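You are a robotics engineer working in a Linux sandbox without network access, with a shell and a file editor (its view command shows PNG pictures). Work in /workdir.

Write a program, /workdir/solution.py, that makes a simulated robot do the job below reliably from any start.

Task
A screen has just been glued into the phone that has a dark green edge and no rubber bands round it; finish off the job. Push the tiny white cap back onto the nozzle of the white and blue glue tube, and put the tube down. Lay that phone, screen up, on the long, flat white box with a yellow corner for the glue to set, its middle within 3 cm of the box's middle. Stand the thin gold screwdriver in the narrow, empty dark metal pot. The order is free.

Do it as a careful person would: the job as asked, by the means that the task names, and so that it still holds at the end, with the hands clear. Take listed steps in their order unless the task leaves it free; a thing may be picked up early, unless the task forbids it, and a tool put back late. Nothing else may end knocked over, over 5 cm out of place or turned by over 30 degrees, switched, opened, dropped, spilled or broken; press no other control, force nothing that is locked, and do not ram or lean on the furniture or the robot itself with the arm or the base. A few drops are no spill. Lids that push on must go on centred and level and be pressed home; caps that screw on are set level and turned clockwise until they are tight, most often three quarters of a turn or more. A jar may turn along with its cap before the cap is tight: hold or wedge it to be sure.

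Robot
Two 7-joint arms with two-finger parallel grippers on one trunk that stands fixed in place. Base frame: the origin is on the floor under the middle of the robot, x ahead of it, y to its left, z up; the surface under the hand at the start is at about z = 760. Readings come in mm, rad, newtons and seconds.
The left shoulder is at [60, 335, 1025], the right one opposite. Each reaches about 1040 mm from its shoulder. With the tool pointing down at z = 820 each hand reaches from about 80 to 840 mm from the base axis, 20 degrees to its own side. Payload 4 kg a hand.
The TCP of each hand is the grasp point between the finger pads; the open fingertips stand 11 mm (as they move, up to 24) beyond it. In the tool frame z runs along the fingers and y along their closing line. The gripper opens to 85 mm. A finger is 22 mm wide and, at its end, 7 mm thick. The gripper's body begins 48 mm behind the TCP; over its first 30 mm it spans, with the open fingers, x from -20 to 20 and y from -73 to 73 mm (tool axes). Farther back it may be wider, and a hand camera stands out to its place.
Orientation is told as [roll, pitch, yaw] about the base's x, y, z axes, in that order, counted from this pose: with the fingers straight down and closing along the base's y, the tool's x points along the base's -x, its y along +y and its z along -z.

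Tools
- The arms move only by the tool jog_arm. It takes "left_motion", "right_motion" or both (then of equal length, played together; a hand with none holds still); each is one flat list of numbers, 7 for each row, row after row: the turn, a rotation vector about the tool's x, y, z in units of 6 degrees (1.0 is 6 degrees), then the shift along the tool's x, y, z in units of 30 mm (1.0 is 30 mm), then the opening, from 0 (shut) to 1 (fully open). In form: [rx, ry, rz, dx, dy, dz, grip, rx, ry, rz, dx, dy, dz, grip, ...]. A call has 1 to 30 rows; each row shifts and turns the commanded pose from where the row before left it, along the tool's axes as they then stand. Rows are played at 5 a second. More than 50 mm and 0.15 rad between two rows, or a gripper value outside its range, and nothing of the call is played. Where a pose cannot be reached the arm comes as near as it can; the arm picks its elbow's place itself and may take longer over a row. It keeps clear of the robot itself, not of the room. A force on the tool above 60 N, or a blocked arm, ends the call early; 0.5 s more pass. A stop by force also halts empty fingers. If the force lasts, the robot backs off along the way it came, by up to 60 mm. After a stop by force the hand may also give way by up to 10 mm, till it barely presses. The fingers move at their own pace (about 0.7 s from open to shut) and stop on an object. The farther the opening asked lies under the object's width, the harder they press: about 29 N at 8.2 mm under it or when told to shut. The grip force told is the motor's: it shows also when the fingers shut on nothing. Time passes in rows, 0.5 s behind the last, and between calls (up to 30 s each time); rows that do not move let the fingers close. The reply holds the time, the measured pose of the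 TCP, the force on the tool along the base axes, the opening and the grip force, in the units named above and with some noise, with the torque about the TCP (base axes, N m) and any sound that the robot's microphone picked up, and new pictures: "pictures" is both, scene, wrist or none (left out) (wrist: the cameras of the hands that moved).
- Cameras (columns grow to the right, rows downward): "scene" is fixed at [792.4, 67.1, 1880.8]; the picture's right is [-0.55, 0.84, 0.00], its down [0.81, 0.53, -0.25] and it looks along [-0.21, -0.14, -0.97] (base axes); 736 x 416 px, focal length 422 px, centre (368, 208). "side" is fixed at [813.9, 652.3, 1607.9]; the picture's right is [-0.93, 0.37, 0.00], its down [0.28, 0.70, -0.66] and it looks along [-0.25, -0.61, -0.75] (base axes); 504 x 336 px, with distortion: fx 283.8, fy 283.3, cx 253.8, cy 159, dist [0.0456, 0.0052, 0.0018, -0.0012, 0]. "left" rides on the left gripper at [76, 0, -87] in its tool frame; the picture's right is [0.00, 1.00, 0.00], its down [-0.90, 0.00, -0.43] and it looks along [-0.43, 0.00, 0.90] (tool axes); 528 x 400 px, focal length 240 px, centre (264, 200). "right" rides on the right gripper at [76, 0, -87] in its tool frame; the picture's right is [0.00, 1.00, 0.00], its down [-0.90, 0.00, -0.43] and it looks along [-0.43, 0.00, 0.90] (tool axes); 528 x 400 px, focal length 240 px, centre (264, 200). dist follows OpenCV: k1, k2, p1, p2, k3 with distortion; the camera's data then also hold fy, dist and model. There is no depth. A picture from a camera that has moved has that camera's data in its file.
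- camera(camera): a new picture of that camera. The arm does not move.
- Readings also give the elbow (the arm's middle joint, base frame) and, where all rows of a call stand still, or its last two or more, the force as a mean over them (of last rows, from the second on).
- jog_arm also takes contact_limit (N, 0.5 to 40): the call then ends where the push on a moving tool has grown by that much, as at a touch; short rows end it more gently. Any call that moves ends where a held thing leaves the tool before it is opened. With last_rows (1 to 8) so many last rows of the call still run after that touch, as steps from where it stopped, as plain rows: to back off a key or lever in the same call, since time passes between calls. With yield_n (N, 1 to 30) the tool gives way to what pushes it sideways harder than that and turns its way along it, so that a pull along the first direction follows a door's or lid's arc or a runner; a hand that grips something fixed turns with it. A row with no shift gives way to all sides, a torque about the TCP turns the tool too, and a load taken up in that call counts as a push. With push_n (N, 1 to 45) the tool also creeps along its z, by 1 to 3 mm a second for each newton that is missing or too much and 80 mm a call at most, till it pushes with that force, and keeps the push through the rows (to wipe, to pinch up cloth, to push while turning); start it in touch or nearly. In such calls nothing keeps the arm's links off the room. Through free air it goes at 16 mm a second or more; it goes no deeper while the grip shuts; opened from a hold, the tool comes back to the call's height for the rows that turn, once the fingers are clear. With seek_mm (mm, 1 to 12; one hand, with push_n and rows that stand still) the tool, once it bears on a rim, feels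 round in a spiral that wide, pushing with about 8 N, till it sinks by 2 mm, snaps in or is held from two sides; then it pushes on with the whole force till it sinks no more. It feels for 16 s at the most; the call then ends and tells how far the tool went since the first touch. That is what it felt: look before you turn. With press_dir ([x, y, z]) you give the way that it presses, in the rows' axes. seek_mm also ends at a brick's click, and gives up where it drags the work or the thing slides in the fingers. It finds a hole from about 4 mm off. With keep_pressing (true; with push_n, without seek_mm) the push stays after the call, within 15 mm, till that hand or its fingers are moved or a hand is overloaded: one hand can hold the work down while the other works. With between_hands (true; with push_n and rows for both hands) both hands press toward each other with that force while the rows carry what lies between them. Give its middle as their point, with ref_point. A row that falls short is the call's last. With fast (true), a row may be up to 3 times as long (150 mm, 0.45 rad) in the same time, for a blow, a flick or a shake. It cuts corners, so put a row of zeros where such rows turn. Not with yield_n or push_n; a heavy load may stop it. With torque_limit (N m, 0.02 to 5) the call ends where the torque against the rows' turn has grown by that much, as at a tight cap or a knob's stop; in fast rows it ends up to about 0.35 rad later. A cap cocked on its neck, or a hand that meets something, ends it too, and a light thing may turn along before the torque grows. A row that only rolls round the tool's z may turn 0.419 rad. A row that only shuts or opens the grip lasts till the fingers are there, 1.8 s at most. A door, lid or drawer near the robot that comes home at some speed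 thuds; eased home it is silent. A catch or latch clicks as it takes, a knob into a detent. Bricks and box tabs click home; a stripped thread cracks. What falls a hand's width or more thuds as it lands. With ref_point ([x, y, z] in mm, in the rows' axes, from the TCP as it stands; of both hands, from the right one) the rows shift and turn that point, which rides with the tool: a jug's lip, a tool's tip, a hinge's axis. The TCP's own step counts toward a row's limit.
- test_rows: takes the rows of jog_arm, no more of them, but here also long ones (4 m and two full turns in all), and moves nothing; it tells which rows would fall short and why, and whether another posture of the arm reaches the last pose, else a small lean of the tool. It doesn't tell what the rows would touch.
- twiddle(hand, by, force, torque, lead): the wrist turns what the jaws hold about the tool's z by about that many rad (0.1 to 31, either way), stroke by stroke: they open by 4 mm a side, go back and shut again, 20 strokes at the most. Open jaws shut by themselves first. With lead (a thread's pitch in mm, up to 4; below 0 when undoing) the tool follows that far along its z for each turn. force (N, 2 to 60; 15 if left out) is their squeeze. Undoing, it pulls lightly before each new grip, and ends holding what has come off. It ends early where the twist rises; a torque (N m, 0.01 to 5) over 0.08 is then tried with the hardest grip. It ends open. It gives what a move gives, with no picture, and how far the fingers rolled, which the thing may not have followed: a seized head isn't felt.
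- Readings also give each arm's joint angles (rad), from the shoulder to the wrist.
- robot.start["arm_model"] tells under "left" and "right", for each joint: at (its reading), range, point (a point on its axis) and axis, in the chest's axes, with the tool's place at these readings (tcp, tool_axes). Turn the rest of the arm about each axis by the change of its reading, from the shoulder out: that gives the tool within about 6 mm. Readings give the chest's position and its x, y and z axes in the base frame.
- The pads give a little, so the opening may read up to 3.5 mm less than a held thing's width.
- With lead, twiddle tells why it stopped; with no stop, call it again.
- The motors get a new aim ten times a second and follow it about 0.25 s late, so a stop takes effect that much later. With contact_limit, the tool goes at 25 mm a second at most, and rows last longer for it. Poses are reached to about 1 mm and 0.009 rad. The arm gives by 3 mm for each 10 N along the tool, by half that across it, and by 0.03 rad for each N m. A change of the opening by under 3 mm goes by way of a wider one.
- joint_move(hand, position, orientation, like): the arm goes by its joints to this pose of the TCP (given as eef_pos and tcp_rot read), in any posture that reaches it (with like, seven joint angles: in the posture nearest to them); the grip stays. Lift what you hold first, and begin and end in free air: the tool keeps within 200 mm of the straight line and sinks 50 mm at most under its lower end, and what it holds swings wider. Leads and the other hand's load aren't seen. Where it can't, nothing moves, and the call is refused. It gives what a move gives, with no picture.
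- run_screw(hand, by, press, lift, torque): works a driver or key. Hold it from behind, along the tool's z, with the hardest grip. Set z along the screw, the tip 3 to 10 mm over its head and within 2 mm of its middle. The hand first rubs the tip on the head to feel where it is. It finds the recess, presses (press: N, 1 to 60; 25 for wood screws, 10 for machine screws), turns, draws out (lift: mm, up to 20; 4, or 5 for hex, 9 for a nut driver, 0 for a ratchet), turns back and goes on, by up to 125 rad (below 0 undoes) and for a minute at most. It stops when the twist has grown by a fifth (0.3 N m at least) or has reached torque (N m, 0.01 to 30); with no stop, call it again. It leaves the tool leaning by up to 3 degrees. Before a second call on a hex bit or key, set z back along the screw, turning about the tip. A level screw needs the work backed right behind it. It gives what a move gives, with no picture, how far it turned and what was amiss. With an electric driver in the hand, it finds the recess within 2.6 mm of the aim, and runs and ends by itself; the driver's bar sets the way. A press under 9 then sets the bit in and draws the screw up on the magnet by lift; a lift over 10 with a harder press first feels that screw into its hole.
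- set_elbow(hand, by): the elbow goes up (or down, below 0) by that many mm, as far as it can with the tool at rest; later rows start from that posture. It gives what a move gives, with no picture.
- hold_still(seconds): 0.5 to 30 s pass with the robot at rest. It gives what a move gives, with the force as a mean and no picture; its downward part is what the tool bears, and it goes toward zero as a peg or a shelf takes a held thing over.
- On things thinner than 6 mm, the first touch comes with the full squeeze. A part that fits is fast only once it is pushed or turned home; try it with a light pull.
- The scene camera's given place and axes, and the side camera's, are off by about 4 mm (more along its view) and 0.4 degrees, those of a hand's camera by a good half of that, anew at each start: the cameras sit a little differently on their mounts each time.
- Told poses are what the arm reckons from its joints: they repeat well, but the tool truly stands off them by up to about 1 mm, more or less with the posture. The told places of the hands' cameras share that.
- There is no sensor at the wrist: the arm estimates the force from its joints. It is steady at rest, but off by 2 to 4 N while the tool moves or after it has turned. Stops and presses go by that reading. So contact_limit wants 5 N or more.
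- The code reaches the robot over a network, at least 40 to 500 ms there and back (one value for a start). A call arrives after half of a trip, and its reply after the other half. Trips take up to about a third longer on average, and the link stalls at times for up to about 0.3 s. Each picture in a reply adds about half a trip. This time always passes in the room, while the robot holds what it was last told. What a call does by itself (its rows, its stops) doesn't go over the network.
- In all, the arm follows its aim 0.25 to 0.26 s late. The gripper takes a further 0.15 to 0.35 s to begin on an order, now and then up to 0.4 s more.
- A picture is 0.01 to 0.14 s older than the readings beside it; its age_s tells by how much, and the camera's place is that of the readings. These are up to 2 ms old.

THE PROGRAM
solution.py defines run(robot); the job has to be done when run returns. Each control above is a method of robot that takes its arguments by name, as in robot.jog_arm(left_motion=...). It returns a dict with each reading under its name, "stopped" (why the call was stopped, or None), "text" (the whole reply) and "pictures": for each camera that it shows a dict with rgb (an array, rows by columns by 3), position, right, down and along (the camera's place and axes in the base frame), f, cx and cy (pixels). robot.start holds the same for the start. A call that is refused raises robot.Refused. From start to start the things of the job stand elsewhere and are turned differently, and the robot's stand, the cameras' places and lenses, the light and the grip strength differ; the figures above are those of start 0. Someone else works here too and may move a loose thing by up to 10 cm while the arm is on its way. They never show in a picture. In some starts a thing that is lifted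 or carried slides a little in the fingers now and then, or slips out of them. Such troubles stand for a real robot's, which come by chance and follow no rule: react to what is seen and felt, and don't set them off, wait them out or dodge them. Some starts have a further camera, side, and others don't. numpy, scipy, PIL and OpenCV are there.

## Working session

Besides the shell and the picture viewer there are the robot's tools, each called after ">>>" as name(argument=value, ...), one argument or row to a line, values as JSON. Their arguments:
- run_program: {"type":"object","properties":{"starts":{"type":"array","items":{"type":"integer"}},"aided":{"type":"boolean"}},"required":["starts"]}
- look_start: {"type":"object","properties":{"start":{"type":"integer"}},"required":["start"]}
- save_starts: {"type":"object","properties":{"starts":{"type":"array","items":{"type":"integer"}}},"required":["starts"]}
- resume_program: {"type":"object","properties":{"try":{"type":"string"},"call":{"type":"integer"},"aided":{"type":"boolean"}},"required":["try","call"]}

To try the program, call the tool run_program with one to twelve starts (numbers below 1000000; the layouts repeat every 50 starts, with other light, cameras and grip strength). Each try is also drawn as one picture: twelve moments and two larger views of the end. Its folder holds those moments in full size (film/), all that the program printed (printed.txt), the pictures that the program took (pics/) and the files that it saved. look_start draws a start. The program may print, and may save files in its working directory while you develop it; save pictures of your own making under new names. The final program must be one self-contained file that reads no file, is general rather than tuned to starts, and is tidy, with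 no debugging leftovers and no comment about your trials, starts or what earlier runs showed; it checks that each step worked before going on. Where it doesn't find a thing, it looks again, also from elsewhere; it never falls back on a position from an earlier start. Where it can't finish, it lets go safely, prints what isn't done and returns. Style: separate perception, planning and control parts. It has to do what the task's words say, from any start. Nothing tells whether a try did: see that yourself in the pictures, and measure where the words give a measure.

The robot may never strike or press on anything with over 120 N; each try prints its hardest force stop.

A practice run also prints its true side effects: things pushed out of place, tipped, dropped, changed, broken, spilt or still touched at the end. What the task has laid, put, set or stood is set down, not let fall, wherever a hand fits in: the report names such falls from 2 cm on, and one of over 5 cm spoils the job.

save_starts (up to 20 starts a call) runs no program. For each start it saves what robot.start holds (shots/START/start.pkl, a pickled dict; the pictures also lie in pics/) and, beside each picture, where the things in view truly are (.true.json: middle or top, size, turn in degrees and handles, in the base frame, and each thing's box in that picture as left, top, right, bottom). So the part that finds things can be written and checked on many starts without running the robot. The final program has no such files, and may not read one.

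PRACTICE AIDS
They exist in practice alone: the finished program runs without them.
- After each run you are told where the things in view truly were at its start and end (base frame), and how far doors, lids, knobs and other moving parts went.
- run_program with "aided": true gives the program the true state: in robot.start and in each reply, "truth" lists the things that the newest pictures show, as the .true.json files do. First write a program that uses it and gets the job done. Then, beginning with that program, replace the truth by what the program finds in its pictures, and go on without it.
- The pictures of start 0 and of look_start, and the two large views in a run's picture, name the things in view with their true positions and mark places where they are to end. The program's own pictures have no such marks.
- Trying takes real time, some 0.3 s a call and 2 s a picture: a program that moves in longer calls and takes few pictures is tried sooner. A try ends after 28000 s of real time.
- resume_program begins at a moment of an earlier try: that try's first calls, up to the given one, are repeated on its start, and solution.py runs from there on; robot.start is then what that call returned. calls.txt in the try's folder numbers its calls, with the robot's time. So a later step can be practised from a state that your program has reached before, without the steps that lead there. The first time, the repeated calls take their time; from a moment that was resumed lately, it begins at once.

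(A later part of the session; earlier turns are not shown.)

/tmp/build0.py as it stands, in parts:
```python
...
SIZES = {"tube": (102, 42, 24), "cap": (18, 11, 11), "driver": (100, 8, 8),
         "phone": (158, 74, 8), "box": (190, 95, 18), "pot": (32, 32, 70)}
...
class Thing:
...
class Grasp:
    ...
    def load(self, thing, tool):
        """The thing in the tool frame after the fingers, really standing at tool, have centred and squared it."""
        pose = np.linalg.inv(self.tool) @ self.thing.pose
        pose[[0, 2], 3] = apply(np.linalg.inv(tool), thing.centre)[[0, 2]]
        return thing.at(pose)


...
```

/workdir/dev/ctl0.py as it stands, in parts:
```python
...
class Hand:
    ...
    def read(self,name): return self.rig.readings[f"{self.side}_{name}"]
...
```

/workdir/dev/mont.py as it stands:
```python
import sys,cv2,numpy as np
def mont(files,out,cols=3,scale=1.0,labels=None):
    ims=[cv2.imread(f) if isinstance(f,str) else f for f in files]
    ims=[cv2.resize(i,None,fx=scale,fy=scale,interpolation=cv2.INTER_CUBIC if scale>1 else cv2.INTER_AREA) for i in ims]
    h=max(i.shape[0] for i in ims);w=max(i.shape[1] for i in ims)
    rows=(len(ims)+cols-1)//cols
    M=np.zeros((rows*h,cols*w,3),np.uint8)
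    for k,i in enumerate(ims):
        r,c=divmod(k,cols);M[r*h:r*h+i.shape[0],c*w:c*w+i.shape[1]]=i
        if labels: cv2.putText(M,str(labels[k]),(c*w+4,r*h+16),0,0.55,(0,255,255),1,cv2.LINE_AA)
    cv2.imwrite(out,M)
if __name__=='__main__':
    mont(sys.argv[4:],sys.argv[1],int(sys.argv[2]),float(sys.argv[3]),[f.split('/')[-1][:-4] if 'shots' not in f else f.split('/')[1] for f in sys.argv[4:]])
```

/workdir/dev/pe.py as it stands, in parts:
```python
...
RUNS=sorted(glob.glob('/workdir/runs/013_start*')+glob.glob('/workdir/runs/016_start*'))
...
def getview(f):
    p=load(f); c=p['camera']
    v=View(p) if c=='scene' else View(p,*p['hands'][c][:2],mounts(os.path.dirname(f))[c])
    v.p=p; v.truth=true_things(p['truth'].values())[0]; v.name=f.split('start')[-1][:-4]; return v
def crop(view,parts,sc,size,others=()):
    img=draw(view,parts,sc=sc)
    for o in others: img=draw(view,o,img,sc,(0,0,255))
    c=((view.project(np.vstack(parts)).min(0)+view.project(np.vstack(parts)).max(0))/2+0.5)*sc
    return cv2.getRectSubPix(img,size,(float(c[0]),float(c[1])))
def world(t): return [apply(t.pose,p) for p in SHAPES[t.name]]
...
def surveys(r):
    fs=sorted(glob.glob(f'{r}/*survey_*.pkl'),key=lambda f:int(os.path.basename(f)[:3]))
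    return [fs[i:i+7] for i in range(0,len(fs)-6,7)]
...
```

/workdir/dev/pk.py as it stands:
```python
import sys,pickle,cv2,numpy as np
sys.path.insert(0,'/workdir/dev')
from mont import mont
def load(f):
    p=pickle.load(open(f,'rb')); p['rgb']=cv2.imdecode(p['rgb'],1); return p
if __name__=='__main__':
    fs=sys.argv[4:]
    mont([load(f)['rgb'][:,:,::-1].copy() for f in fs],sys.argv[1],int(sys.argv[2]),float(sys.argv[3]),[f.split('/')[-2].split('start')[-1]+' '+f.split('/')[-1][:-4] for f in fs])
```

```bash
cd /workdir; for f in aided.sh log.py stub.py truth.py pe.py ts.sh ts.py tsr.py tc.py th.py mock.py; do echo "#### $f"; cat dev/$f; done
```

```text
#### aided.sh
cat src/00_base.py src/05_things.py src/18_bench.py dev/truth.py dev/stub.py src/20_kin.py src/22_plan.py src/30_control.py src/40_job.py dev/log.py $1 > solution.py
#### log.py


# ---- dev only: logging and picture saving
import os,sys,time,traceback
LOGF=None; TRUTH={}; STATE=dict(n=0,job=None,tag='')
def log(*a):
    print(*a,file=LOGF,flush=True)
def true_of(name):
    return next((t for t in TRUTH.values() if NAMES.get(t['name'])==name),None)
_run=run
def run(robot):
    global LOGF
    LOGF=open('log.txt','w')
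    for t in robot.start.get('truth',[]) or []: TRUTH[t['name']]=t
    job=Job(robot); STATE['job']=job; rig=job.rig; call=rig.call
    def logged(control,**a):
        r=call(control,**a)
        for t in r.get('truth',[]) or []: TRUTH[t['name']]=t
        if control!='camera':
            h=[s for s in SIDES if s+'_motion' in a or a.get('hand')==s]
            extra=[l[:150] for l in r['text'].split('\n') if not l.startswith(('left_','right_','chest','time_s','left joints','right joints'))]
            if not h: log(f"  {r['time_s']:.0f} {control}",*extra)
            for s in h:
                H=job.hands[s]; inh=''
                for G in job.hands.values():
                    t=G.load and true_of(G.load.name)
                    if t and t in (r.get('truth') or []): inh+=f" [{G.load.name} {(apply(np.linalg.inv(G.pose),t['centre'])-G.load.centre).round(0)} y{t['yaw']} t{t['tilt']}]"
                log(f"  {r['time_s']:.0f} {s[0]} {control[:4]} {H.pose[:3,3].round(1)} gap {H.gap} F {H.reading('wrist_force')} q {H.joints.round(1)}",inh,*extra)
        return r
    rig.call=logged
    pic=rig.picture
    def picture(c):
        p0=pic(c); p=dict(p0); p['truth']=dict(TRUTH); p['hands']={s:(h.pose,h.gap,h.load and (h.load.name,h.load.pose)) for s,h in job.hands.items()}
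        p['rgb']=cv2.imencode('.png',p['rgb'])[1]; p['camera']=c; p['near_edge']=job.bench.near_edge
        p['bench']={n:t.pose for n,t in job.bench.things.items()}
        st=[f for f in traceback.extract_stack() if f.name not in('picture','look','<listcomp>','g','<genexpr>')]
        fr=sys._getframe(2); tag=st[-1].name+(fr.f_locals.get('name','') if st[-1].name=='check' else fr.f_locals['hand'].load.name if st[-1].name=='regard_load' else '')
        pickle.dump(p,open(f"{STATE['n']:03d}_{tag}_{c}.pkl",'wb')); log('   pic',STATE['n'],tag,c); STATE['n']+=1
        return p0
    rig.picture=picture
    for nm in ('pick','put','draw_near','recover','cap_tube','stand_driver','lay_phone','return_tube','survey','holds'):
        def wrapf(nm=nm,f=getattr(job,nm)):
            def g(*a,**k):
                d=''
                if nm=='pick': d=f"{a[0].thing.name} {a[0].side} lean {np.degrees(np.arccos(-a[0].tool[2,2])):.0f}"
                if nm=='recover': d=str(a[0])
                if nm=='holds': l0=a[0].pose
                log(nm.upper(),d); r=f(*a,**k)
                if nm=='holds': log('HOLDS',r,rig.sounds)
                return r
            return g
        setattr(job,nm,wrapf())
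    if 'hook' in globals(): hook(job)
    try: job.run()
    except Exception as e:
        log(traceback.format_exc()); print('CRASH',repr(e)[:100])
#### stub.py
class Eyes:
    def __init__(self,bench): self.bench=bench
    def view(self,camera,picture,hands): return picture
    def find_near_edge(self,views):
        if not self.bench.near_edge: self.bench.near_edge=round((true_of('tube')['centre'][0]-650)/50)*50+527
    def now(self): return true_things(TRUTH.values())
    def survey(self,views):
        th,cl=self.now(); b=self.bench; b.clutter=cl
        b.capped=b.capped or ('cap' in th and np.linalg.norm(th['cap'].centre-cap_seat(th['tube'].pose)[:3,3])<6)
        b.potted=th['driver'].centre[2]>800
        if b.capped: th.pop('cap',None)
        if b.potted: th.pop('driver')
        b.things=th
    def find_again(self,thing,views):
        t=self.now()[0][thing.name]
        if thing.name=='phone' and t.axis@thing.axis<0: t=t.at(t.pose@frame([0,0,0],turn(Z,np.pi)))
        if t.upright or thing.name=='pot': t=thing.at(frame(t.centre,thing.pose[:3,:3]))
        if np.linalg.norm(t.centre-thing.centre)>12 or t.axis@thing.axis<0.95:
            log('MOVED',thing.name,thing.centre.round(),t.centre); return None
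        return t
    def find_held(self,thing,tool,views): return thing
    def find_pair(self,tube,cap,views): return tube,cap
    def cap_is_on(self,tube,views): return True
    def driver_is_in(self,pot,views): return True


#### truth.py
import json,glob,pickle
NAMES={'glue tube':'tube','glue cap':'cap','pentalobe screwdriver':'driver','green phone':'phone','screen box':'box','steel pot':'pot'}
def true_things(lst):
    out={};clutter=[]
    for t in lst:
        n=NAMES.get(t['name']); c=np.array(t['centre']); y=np.radians(t.get('yaw',0))
        if n=='tube': th=Thing.lying(n,c,y-np.pi/2); th.pose[2,3]=c[2]
        elif n=='cap':
            th=Thing.standing(n,c) if t['tilt']<45 else Thing.lying(n,c,y+np.pi/2); th.pose[2,3]=c[2]
        elif n=='driver':
            th=Thing.lying(n,c,y+np.pi); th.pose[2,3]=c[2]
        elif n: th=Thing.lying(n,c,y); th.pose[2,3]=c[2]
        else:
            if t['name']=='watch display': clutter.append(Thing('clutter',frame([*c[:2],772]),(40,46,24)))
            continue
        out[n]=th
    return out,clutter
def start_truth(s):
    th={}
    for f in glob.glob(f'/workdir/shots/{s}/pics/*.true.json'):
        for t in json.load(open(f))['things']: th[t['name']]=t
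    c=np.array(th['glue tube']['centre']); o=np.round((c-[650,-61,768])/50)*50
    th.setdefault('glue cap',dict(name='glue cap',centre=list(o+[630,-150,769]),yaw=-90,tilt=0))
    th.setdefault('watch display',dict(name='watch display',centre=list(o+[620,-280,764]),yaw=-90,tilt=0))
    return list(th.values()),o
#### pe.py
"""offline perception helpers"""
import sys,glob,pickle,os,time
sys.path.insert(0,'/workdir/dev')
import numpy as np,cv2
from mont import mont
from pk import load
_src=''.join(open(f).read() for f in sorted(glob.glob('/workdir/src/*.py'))+['/workdir/dev/truth.py'])
open('/tmp/build%d.py'%(os.getpid()%2),'w').write(_src); exec(compile(_src,'/tmp/build%d.py'%(os.getpid()%2),'exec'))
RUNS=sorted(glob.glob('/workdir/runs/013_start*')+glob.glob('/workdir/runs/016_start*'))
def intool(p):
    T=p['hands'][p['camera']][0]; q=dict(p); q['position']=apply(np.linalg.inv(T),p['position'])
    for k in('right','down','along'): q[k]=np.array(p[k])@T[:3,:3]
    return q
def draw(view,parts,img=None,sc=1,col=(0,255,0),hid=()):
    if img is None: img=cv2.resize(np.uint8(255*(view.image[:,:,::-1]/255).clip(0,1)**0.8),None,fx=sc,fy=sc,interpolation=cv2.INTER_CUBIC)
    pts,_=view.outline(parts,hid)
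    for u in (view.project(pts)+0.5)*sc-0.5: cv2.circle(img,(int(round(u[0])),int(round(u[1]))),0 if sc<3 else 1,col,-1)
    return img
_ME={}
def mounts(r):
    f=f'{r}/mount.npy'
    if r not in _ME:
        if not os.path.exists(f):
            np.save(f,[mount_error([(p,p['hands'][s][0]) for p in map(load,sorted(glob.glob(f'{r}/*survey_{s}.pkl'))[:3])]) for s in SIDES])
        _ME[r]=dict(zip(SIDES,np.load(f)))
    return _ME[r]
def getview(f):
    p=load(f); c=p['camera']
    v=View(p) if c=='scene' else View(p,*p['hands'][c][:2],mounts(os.path.dirname(f))[c])
    v.p=p; v.truth=true_things(p['truth'].values())[0]; v.name=f.split('start')[-1][:-4]; return v
def crop(view,parts,sc,size,others=()):
    img=draw(view,parts,sc=sc)
    for o in others: img=draw(view,o,img,sc,(0,0,255))
    c=((view.project(np.vstack(parts)).min(0)+view.project(np.vstack(parts)).max(0))/2+0.5)*sc
    return cv2.getRectSubPix(img,size,(float(c[0]),float(c[1])))
def world(t): return [apply(t.pose,p) for p in SHAPES[t.name]]
NOTES=[]
def NOTE(*a): NOTES.append(a)
def surveys(r):
    fs=sorted(glob.glob(f'{r}/*survey_*.pkl'),key=lambda f:int(os.path.basename(f)[:3]))
    return [fs[i:i+7] for i in range(0,len(fs)-6,7)]
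def do_survey(fs,gain=1):
    ps=[load(f) for f in fs]; eyes=Eyes(Bench())
    for p in ps: p['rgb']=np.uint8((p['rgb']*np.float32(gain)).clip(0,255))
    if gain==1: eyes.mount_errors=dict(mounts(os.path.dirname(fs[0])))
    eyes.survey({s:[(p,p['hands'][s][0]) for p in ps if p['camera']==s] for s in SIDES}); return eyes,ps
#### ts.sh
export OMP_NUM_THREADS=1 OPENBLAS_NUM_THREADS=1; rm -f /tmp/ts_$1_*; python3 dev/ts.py $1 0 2 $2 & python3 dev/ts.py $1 1 2 $2; wait; python3 dev/tsr.py $1
#### ts.py
"""survey test: python3 dev/ts.py first|all part nparts [gain]"""
exec(open('/workdir/dev/pe.py').read())
cv2.setNumThreads(1)
mode,part,n=sys.argv[1],int(sys.argv[2]),int(sys.argv[3]); gain=float(sys.argv[4]) if len(sys.argv)>4 else 1
S=[s for r in RUNS for s in (surveys(r)[:1] if mode=='first' else surveys(r)[1:])]
res=[]
for fs in S[part::n]:
    NOTES.clear(); t0=time.time(); eyes,ps=do_survey(fs,gain); e2=Eyes(Bench()); e2.find_near_edge([View(ps[0])])
    res.append(dict(name=fs[0].split('start')[-1][:6],things={k:t.pose for k,t in eyes.bench.things.items()},truth={k:t.pose for k,t in true_things(ps[-1]['truth'].values())[0].items()},raw=ps[-1]['truth'],
        notes=[(a,t.pose,g,q) for a,t,g,q,*_ in NOTES],edge=eyes.bench.near_edge-e2.bench.near_edge,dt=time.time()-t0,capped=eyes.bench.capped,potted=eyes.bench.potted,clutter=[(c.pose,c.size) for c in eyes.bench.clutter]))
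pickle.dump(res,open(f'/tmp/ts_{mode}_{part}.pkl','wb'))
#### tsr.py
exec(open('/workdir/dev/pe.py').read())
R=[r for f in sorted(glob.glob(f'/tmp/ts_{sys.argv[1]}_*.pkl')) for r in pickle.load(open(f,'rb'))]
print(len(R),'surveys; time',np.mean([r['dt'] for r in R]).round(1),'edge',sorted(set(int(r['edge']) for r in R)))
for n in SIZES:
    E=[];G=[];F=[];bad=[]
    for r in R:
        if n not in r['truth']: continue
        t=Thing(n,r['truth'][n],SIZES[n]); f=r['things'].get(n); f=None if f is None else Thing(n,f,SIZES[n])
        gone=(n=='cap' and (np.linalg.norm(t.centre-cap_seat(r['truth']['tube'])[:3,3])<8 or t.centre[2]>772 or t.centre[2]<700)) or (n=='driver' and t.centre[2]>800)
        near=[(g,q) for a,p,g,q in r['notes'] if a==n and np.linalg.norm(p[:3,3]-t.centre)<8 and not gone]
        far=[(g*g*q,round(float(g),2),round(float(q),2),r['name'][:6],p[:3,3].round().astype(int).tolist()) for a,p,g,q in r['notes'] if a==n and (gone or np.linalg.norm(p[:3,3]-t.centre)>40)]
        if near: G.append(max(near,key=lambda x:x[0]**2*x[1]))
        if far: F.append(max(far))
        if gone:
            if f is not None: bad.append(f"{r['name'][:6]} false {f.centre.round()}")
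            if not r['capped' if n=='cap' else 'potted'] and t.centre[2]>700: bad.append(f"{r['name'][:6]} unstowed")
            continue
        if n in('cap','driver') and r['capped' if n=='cap' else 'potted']: bad.append(f"{r['name'][:6]} STOWED")
        if f is None: bad.append(f"{r['name'][:6]} missed {t.centre.round()}"); continue
        dy=0 if n in('pot','cap') else np.degrees(wrap(f.yaw-t.yaw,np.pi if n in('phone','box') else 2*np.pi)); d=f.centre-t.centre
        if np.linalg.norm(d)>5 or abs(dy)>4 or f.upright!=t.upright: bad.append(f"{r['name'][:6]} {d.round()} {dy:.0f} up{int(f.upright)}{int(t.upright)}")
        else: E.append([*d,dy])
    if E: print(n,len(E),'err',np.mean(E,0).round(1),np.std(E,0).round(1),'true min/med',np.min(G,0).round(2),np.median(G,0).round(2),'false',[x[1:] for x in sorted(F)[-2:]])
    if bad: print('    BAD',len(bad),'; '.join(bad[:10]))

from collections import Counter
C=Counter()
for r in R:
    w=next((np.array(t['centre']) for t in r['raw'].values() if t['name']=='watch display'),None)
    for p,sz in r['clutter']:
        d=p[:3,3]-w; k='watch' if np.linalg.norm(d)<12 else 'brush' if np.linalg.norm(d[:2]-[32,-228])<25 else 'parts' if d[1]<-240 else None
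        C[k]+=1
        if k is None: print(r['name'][:6],p[:2,3].round().astype(int),np.round(sz[:2]).astype(int),end='; ')
print(C)

for key,n in(('on','cap'),('in','driver')):
    A={True:[],False:[]}
    for r in R:
        t=r['truth'][n][:3,3]; gone=np.linalg.norm(t-cap_seat(r['truth']['tube'])[:3,3])<8 if n=='cap' else t[2]>800
        A[bool(gone)]+=[(round(float(g-q),2),r['name']) for a,p,g,q in r['notes'] if a==key]
    print(key,'yes',sorted(A[True])[:4],'no',sorted(A[False])[-4:])
#### tc.py
"""close-up test: tc.py names"""
exec(open('/workdir/dev/pe.py').read())
np.set_printoptions(precision=2,suppress=True,linewidth=200); rng=np.random.default_rng(0)
for name in sys.argv[1].split(','):
    rows=[];N=[];FA=[]
    for r in RUNS:
        for f in sorted(glob.glob(f'{r}/*_check{name}_*.pkl')):
            v=getview(f); t=v.truth[name]; b=Bench(v.p['near_edge']-8); eyes=Eyes(b)
            if name not in v.p['bench'] or np.linalg.norm(v.p['bench'][name][:3,3]-t.centre)>8 or (name=='cap' and not t.upright): continue
            ld=v.p['hands'][v.p['camera']][2]
            if ld: v=v.without([Thing(ld[0],v.tool@ld[1],SIZES[ld[0]])])
            def test(sh,dy):
                g=t.at(frame(t.centre+sh,turn(Z,dy)@t.pose[:3,:3])); NOTES.clear(); (is_still_there if name in('pot','box') else eyes.find_again)(g,[v]); return NOTES[-1]
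            _,fd,a,q,aw=test([*rng.normal(0,1.5,2),0],rng.normal(0,0.025))
            d=fd.centre-t.centre; rows.append([d@heading(t.yaw),d@heading(t.yaw+np.pi/2),np.degrees(wrap(fd.yaw-t.yaw)),a,q,aw]); N.append(v.name[:6])
            for sh in (heading(t.yaw)*50*rng.choice([-1,1]),heading(rng.uniform(0,7))*75): FA.append(test(sh,0)[2:])
    R=np.array(rows); N=np.array(N); FA=np.array(FA)
    print(name,len(R),'err mean',R[:,:3].mean(0),'sd',R[:,:3].std(0))
    for k,lab,sg in((0,'along',-1),(1,'across',-1),(2,'yaw',-1),(3,'agree',1),(4,'qual',1),(5,'away',-1)):
        o=np.argsort(sg*np.abs(R[:,k]))[:4]; print('  ',lab,R[o,k],N[o],'med',np.median(R[:,k]).round(2))
    ok=FA[:,2]<12; print('   moved but near:',ok.sum(),'of',len(FA),sorted(FA[ok].round(2).tolist(),key=lambda x:-x[0]*x[1])[:8])
#### th.py
"""held test: th.py names"""
exec(open('/workdir/dev/pe.py').read())
np.set_printoptions(precision=1,suppress=True,linewidth=200)
for name in sys.argv[1].split(','):
    rows=[];N=[];ims=[]
    for r in RUNS[12:]:
        for f in sorted(glob.glob(f'{r}/*_regard_load{name}_*.pkl')):
            v=getview(f); ld=v.p['hands'][v.p['camera']][2]; t=Thing(name,v.tool@ld[1],SIZES[name]); R=v.tool[:3,:3]
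            tc=np.array([x for x in v.p['truth'].values() if NAMES.get(x['name'])==name][0]['centre'])
            t0=time.time(); fd=find_held(t,v.tool,[v]); q=NOTES[-1][2]
            rows.append([*(t.centre-tc)@R,*(fd.centre-tc)@R,*np.degrees(turn_vector(fd.pose[:3,:3]@t.pose[:3,:3].T))@R,q*100,time.time()-t0]); N.append(v.name[:6])
            sc={'cap':5,'tube':1.6,'driver':2,'phone':1}[name]
            ims.append(crop(v,world(fd),sc,(230,400) if name!='cap' else (230,260),[world(t)]))
    for n,r in zip(N,rows): print(n,np.array(r))
    mont(ims[:16],f'/tmp/h_{name}.png',8,1,N)
#### mock.py
"""Kinematic mock for logic tests of the aided (stub) build: python3 dev/mock.py start [slip name,...]"""
import sys,os,pickle,numpy as np
sys.path.insert(0,'/workdir'); import solution as S
from solution import *
class Mock:
    class Refused(Exception): pass
    def __init__(self,s,slips=(),seed=0):
        self.start=pickle.load(open(f'/workdir/shots/{s}/start.pkl','rb')); lst,o=start_truth(s)
        self.th,_=true_things(lst); self.extra=[t for t in lst if t['name']=='watch display']
        rig=Rig(self); self.kin=rig.kinematics; self.pose={s:h.pose for s,h in rig.hands.items()}; self.gap={s:85. for s in SIDES}
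        self.held={s:None for s in SIDES}; self.t=0; self.capped=False; self.slips=list(slips); self.rng=np.random.default_rng(seed); self.n=0
        self.start['truth']=self.truth()
    def truth(self):
        inv={v:k for k,v in NAMES.items()}; out=list(self.extra)
        for n,t in self.th.items():
            off={'tube':90,'driver':-180,'cap':-90}.get(n,0)
            out.append(dict(name=inv[n],centre=t.centre.tolist(),yaw=round(np.degrees(t.yaw)+off),tilt=0 if (n!='cap' or t.upright) else 97))
        return out
    def reply(self,stopped=None,heard=None):
        self.t+=2; self.n+=1
        for s in SIDES:
            if self.held[s]: self.th[self.held[s].name]=self.held[s].at(self.pose[s]@self.held[s].pose)
        if self.capped and not self.held['right']: self.th['cap']=self.th['cap'].at(cap_seat(self.th['tube'].pose))
        r=dict(time_s=self.t,stopped=stopped,text='',truth=self.truth())
        if heard: r['heard']=heard
        for s in SIDES:
            q,m=self.kin[s].solve(self.pose[s])
            if m[0]<-0.1: print('  unreachable',s,self.pose[s][:3,3].round())
            r.update({s+'_eef_pos':self.pose[s][:3,3].tolist(),s+'_tcp_rot':Rotation.from_matrix(self.pose[s][:3,:3]@TOOL_DOWN).as_euler('xyz').tolist(),s+'_finger_gap':self.gap[s],s+'_joint angles':q[0].tolist(),s+'_wrist_force':[0,0,0]})
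        return r
    def camera(self,camera): return dict(pictures={camera:dict(rgb=np.zeros((2,2,3),np.uint8))},truth=self.truth())
    def hold_still(self,seconds): return self.reply()
    def joint_move(self,hand,position,orientation,like):
        self.pose[hand]=frame(position,Rotation.from_euler('xyz',orientation).as_matrix()@TOOL_DOWN); return self.reply()
    def jog_arm(self,pictures,left_motion=None,right_motion=None,contact_limit=None):
        s='left' if left_motion else 'right'; rows=np.array(left_motion or right_motion).reshape(-1,7); assert len(rows)<=30
        for r in rows:
            assert np.linalg.norm(r[3:6])*30<=50 and np.linalg.norm(r[:3])*np.radians(6)<=0.15,r
            step=frame(r[3:6]*30,Rotation.from_rotvec(r[:3]*np.radians(6)).as_matrix()); old=self.pose[s]; self.pose[s]=old@step
            h=self.held[s]
            if h:
                w=h.at(self.pose[s]@h.pose)
                if self.slips and self.slips[0]==h.name and w.centre[2]>800 and self.rng.random()<0.05 and not (h.name=='cap' and self.capped):
                    self.slips.pop(0); self.held[s]=None; self.gap[s]=0; sp={'cap':45,'driver':25}.get(h.name,8)
                    self.th[h.name]=Thing.lying(h.name,w.centre+self.rng.normal(0,sp,3),w.yaw+self.rng.normal(0,sp/20)); print('  slip',h.name,self.th[h.name].centre.round(),round(np.degrees(self.th[h.name].yaw))); return self.reply('left the tool')
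                if h.name=='cap' and self.held['left']:
                    if self.capped: self.pose['left']=shifted(self.pose['left'],(self.pose[s]-old)[:3,3])
                    elif np.linalg.norm(w.centre-cap_seat(self.th['tube'].pose)[:3,3])<4.2: self.capped=True; return self.reply('force','snap')
            if not h and self.gap[s]==0:
                tip=apply(self.pose[s],[-11,0,24]); way=(self.pose[s]-old)[:3,3]
                for n,t in self.th.items():
                    if n in GRIPS and tip[2]<766 and abs(way[2])<0.1 and way[0]<0 and t.distance(tip[None])[0]<2: self.th[n]=slide(t,tip,way)[-1]
            g=r[6]*85
            if h and g>0: self.reply(); self.held[s]=None
            if not h and g==0 and self.gap[s]>0:
                for n,t in self.th.items():
                    if n in GRIPS and t.distance(apply(self.pose[s],[[0,0,finger_reach(GRIPS[n].width)-3],[-9,0,finger_reach(GRIPS[n].width)-2]])).min()<3: self.held[s]=t.at(np.linalg.inv(self.pose[s])@t.pose)
            self.gap[s]=GRIPS[self.held[s].name].width if self.held[s] else g
        return self.reply()
if __name__=='__main__':
    os.makedirs('/tmp/mock',exist_ok=True); os.chdir('/tmp/mock'); import time
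    for s in sys.argv[1].split(','):
        t0=time.time(); m=Mock(int(s),sys.argv[2].split(',') if len(sys.argv)>2 else (),int(s)); S.TRUTH.clear(); print('==',s,end=' '); S.run(m); print('   ',m.n,'calls',round(time.time()-t0),'s')
```

```bash
cd /workdir; time sh dev/ts.sh first 2>&1 | tail -20; ls -la /tmp/h_*.png
```

```text
24 surveys; time 12.3 edge [-4, -2, 0, 4, 6, 8, 12]
tube 24 err [ 1.   0.4  0.  -0.5] [1.1 1.  0.  0.3] true min/med [0.86 0.37] [0.9  0.42] false [(0.61, 0.18, '18/000', [742, -109, 768]), (0.61, 0.19, '5/000_', [741, -109, 768])]
cap 24 err [0.2 0.5 0.  0. ] [0.8 0.8 0.  0. ] true min/med [0.88 0.25] [0.92 0.33] false [(0.71, 0.32, '20/000', [794, -258, 765]), (0.8, 0.26, '24/000', [843, -532, 765])]
driver 22 err [ 0.9 -0.   0.   0.2] [1.  1.5 0.  1. ] true min/med [0.61 0.16] [0.71 0.22] false [(0.77, 0.2, '16/000', [751, -597, 764]), (0.58, 0.37, '20/000', [653, -519, 764])]
    BAD 2 20/000 [ 121. -451.    0.] 14 up00; 22/000 [  36. -674.    0.] 160 up00
phone 24 err [ 0.2  0.1  0.  -0.1] [1.  1.  0.  0.2] true min/med [0.75 0.35] [0.95 0.46] false [(0.68, 0.27, '2/000_', [884, 122, 764]), (0.72, 0.31, '23/000', [891, 72, 764])]
box 24 err [1.  0.2 0.  0.2] [1.3 0.9 0.  0.4] true min/med [0.82 0.28] [0.94 0.38] false [(0.76, 0.22, '2/000_', [862, 452, 769]), (0.76, 0.23, '10/000', [767, 307, 769])]
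pot 24 err [ 0.6 -0.5  0.   0. ] [1.3 1.1 0.  0. ] true min/med [0.76 0.26] [0.88 0.35] false [(0.52, 0.21, '21/000', [720, -378, 795]), (0.52, 0.21, '12/000', [620, -377, 795])]
Counter({'watch': 24, 'brush': 21, 'parts': 21})
on yes [] no [(0.29, '16/000'), (0.29, '22/000'), (0.31, '27/000'), (0.32, '15/000')]
in yes [] no []
-rw-r--r-- 1 agent agent  901506 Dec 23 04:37 /tmp/h_cap.png
-rw-r--r-- 1 agent agent 2031880 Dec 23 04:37 /tmp/h_driver.png
-rw-r--r-- 1 agent agent 1360585 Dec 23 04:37 /tmp/h_phone.png
-rw-r--r-- 1 agent agent 1733998 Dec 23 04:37 /tmp/h_tube.png
real	2m30.161s
user	4m51.415s
sys	0m2.259s
```

View /tmp/h_cap.png

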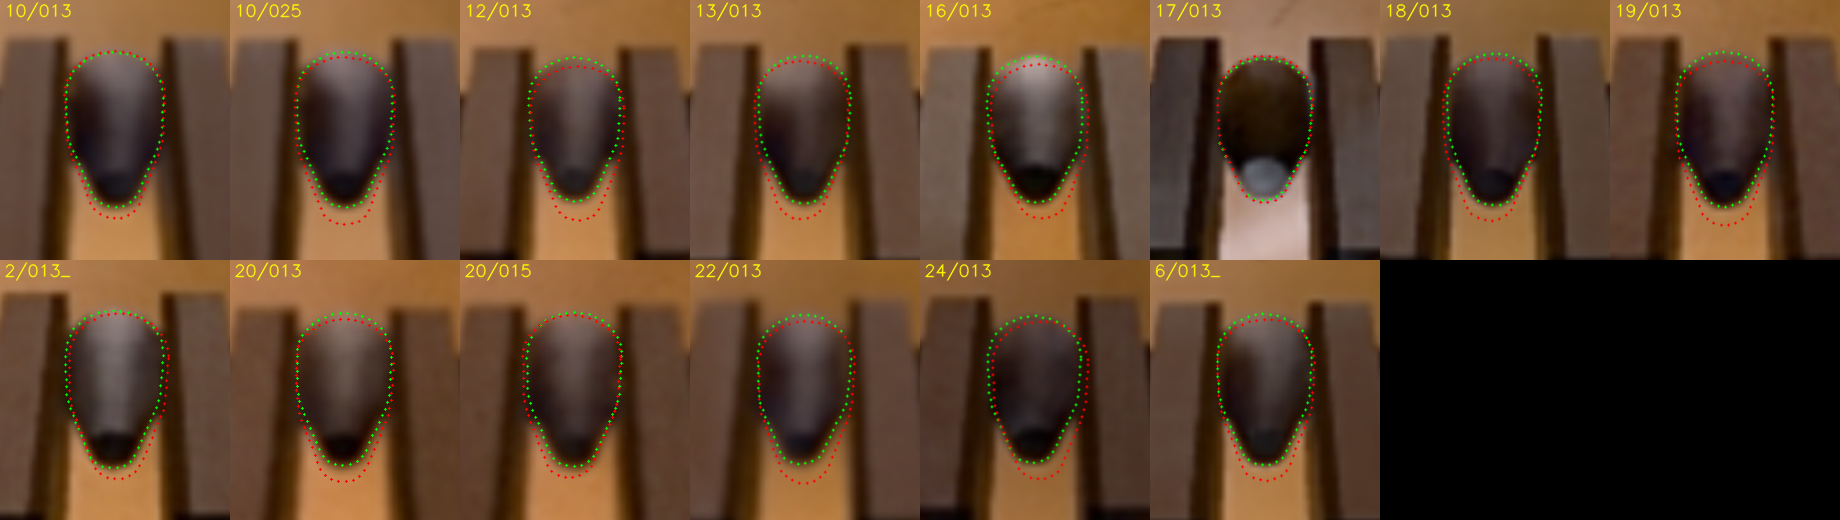

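View /tmp/h_tube.png

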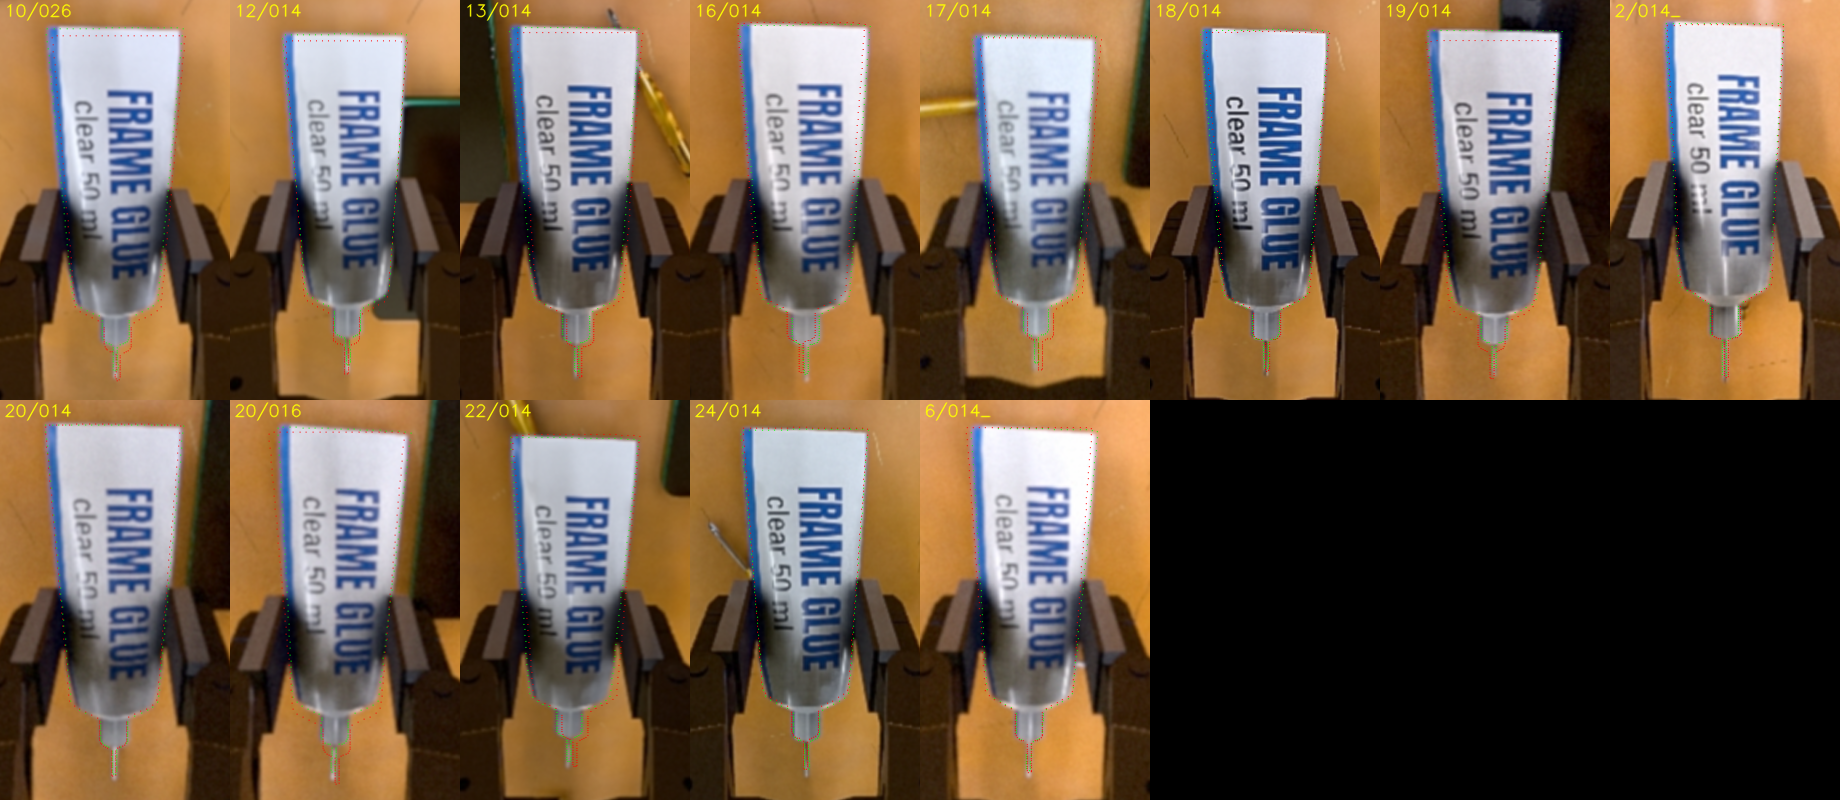

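View /tmp/h_driver.png

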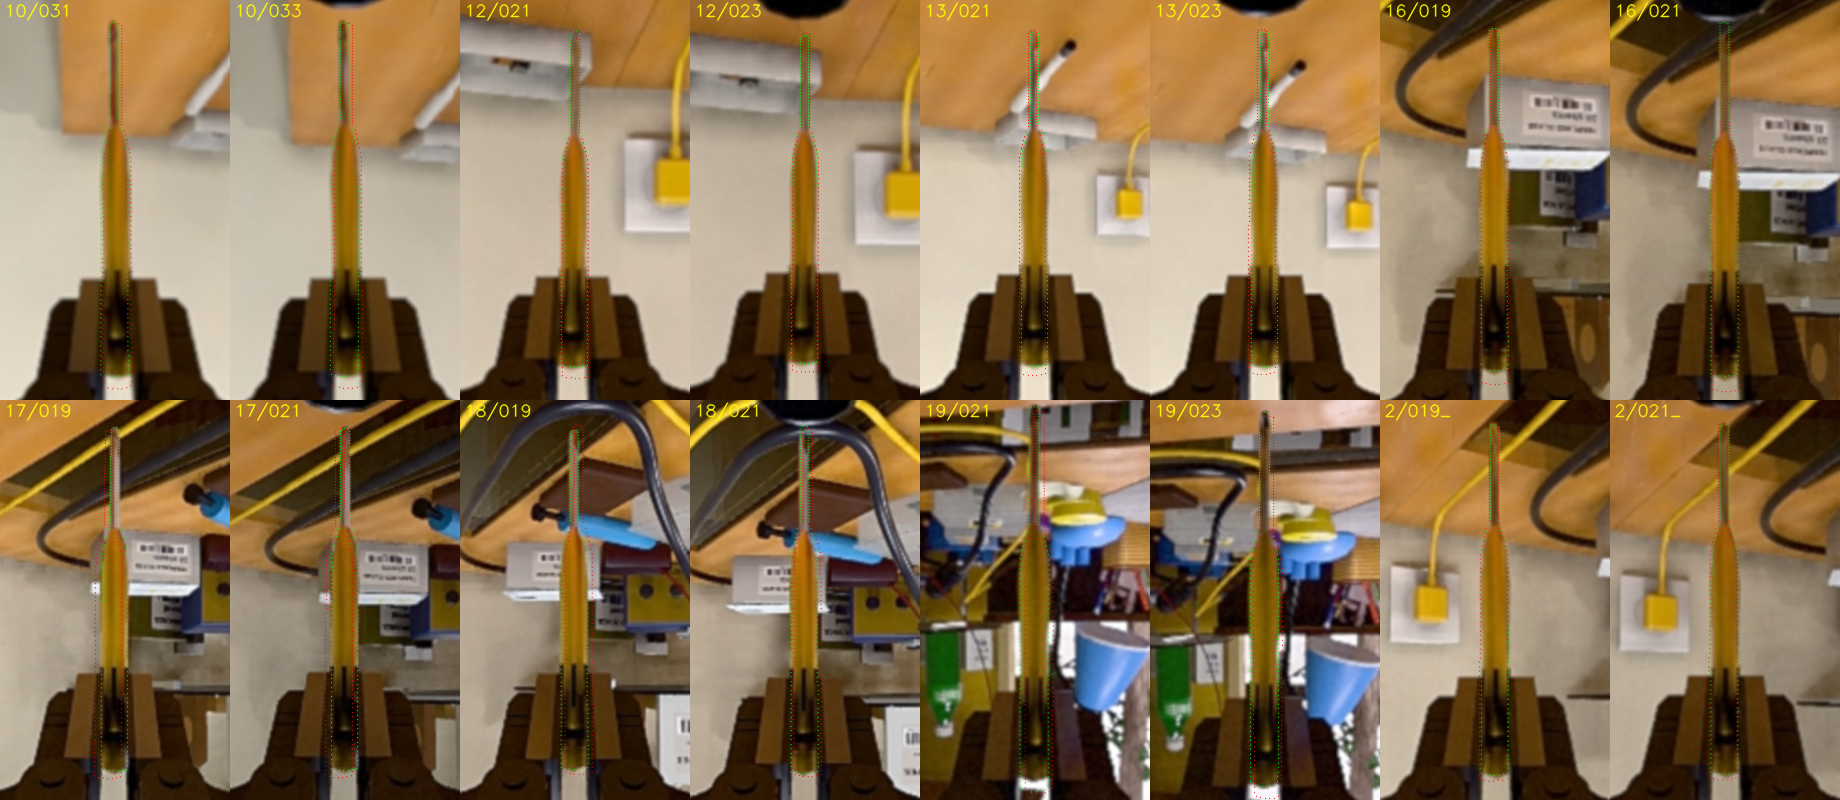

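```bash
cd /workdir; cat > /tmp/a.py <<'E'
exec(open('/workdir/dev/pe.py').read())
R=[r for f in sorted(glob.glob(f'/tmp/ts_first_*.pkl')) for r in pickle.load(open(f,'rb'))]
for r in R:
    t=r['truth']['driver'][:3,3]
    print(r['name'],[(('T' if np.linalg.norm(p[:3,3]-t)<8 else p[:2,3].round().astype(int).tolist()),round(float(g),2),round(float(q),2)) for a,p,g,q in r['notes'] if a=='driver'])
E
python3 /tmp/a.py
```

```text
11/000 [('T', 0.78, 0.26)]
15/000 [('T', 0.72, 0.24)]
23/000 [('T', 0.7, 0.23)]
34/000 [('T', 0.76, 0.23)]
5/000_ [('T', 0.8, 0.22)]
8/000_ [('T', 0.67, 0.22), ([652, -596], 0.62, 0.2)]
10/000 [('T', 0.7, 0.24)]
13/000 [('T', 0.81, 0.23)]
17/000 [('T', 0.65, 0.25)]
19/000 [('T', 0.71, 0.21)]
20/000 [('T', 0.71, 0.16), ([525, -100], 0.59, 0.21), ([653, -519], 0.58, 0.37)]
24/000 [('T', 0.78, 0.2)]
14/000 [('T', 0.76, 0.21)]
21/000 [('T', 0.66, 0.18)]
27/000 [('T', 0.75, 0.21)]
4/000_ [('T', 0.69, 0.25)]
7/000_ [('T', 0.72, 0.24)]
9/000_ [('T', 0.7, 0.21)]
12/000 [('T', 0.61, 0.2)]
16/000 [('T', 0.83, 0.25), ([751, -597], 0.77, 0.2), ([754, -80], 0.53, 0.13)]
18/000 [('T', 0.7, 0.29)]
2/000_ [('T', 0.69, 0.21)]
22/000 [([703, -600], 0.71, 0.19), ('T', 0.67, 0.2), ([567, -600], 0.54, 0.14)]
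6/000_ [('T', 0.75, 0.27)]
```

```bash
cd /workdir; cat > /tmp/a.py <<'E'
exec(open('/workdir/dev/pe.py').read())
R=[r for f in sorted(glob.glob(f'/tmp/ts_first_*.pkl')) for r in pickle.load(open(f,'rb'))]
ims=[];N=[]
for r in R:
    t=r['truth']['driver'][:3,3]
    for a,p,g,q in r['notes']:
        if a=='driver' and np.linalg.norm(p[:3,3]-t)>8:
            s=r['name'].split('/')[0]; run=[x for x in RUNS if x.endswith('start'+s)][0]
            vs=[getview(f) for f in surveys(run)[0][1:]]
            v=min(vs,key=lambda v:np.linalg.norm(v.position-p[:3,3]))
            ims.append(crop(v,world(Thing('driver',p,SIZES['driver'])),2.5,(300,300))); N.append(f'{s} {g:.2f}')
mont(ims,'/tmp/m.png',4,1,N)
E
python3 /tmp/a.py
```

```text
(no output)
```

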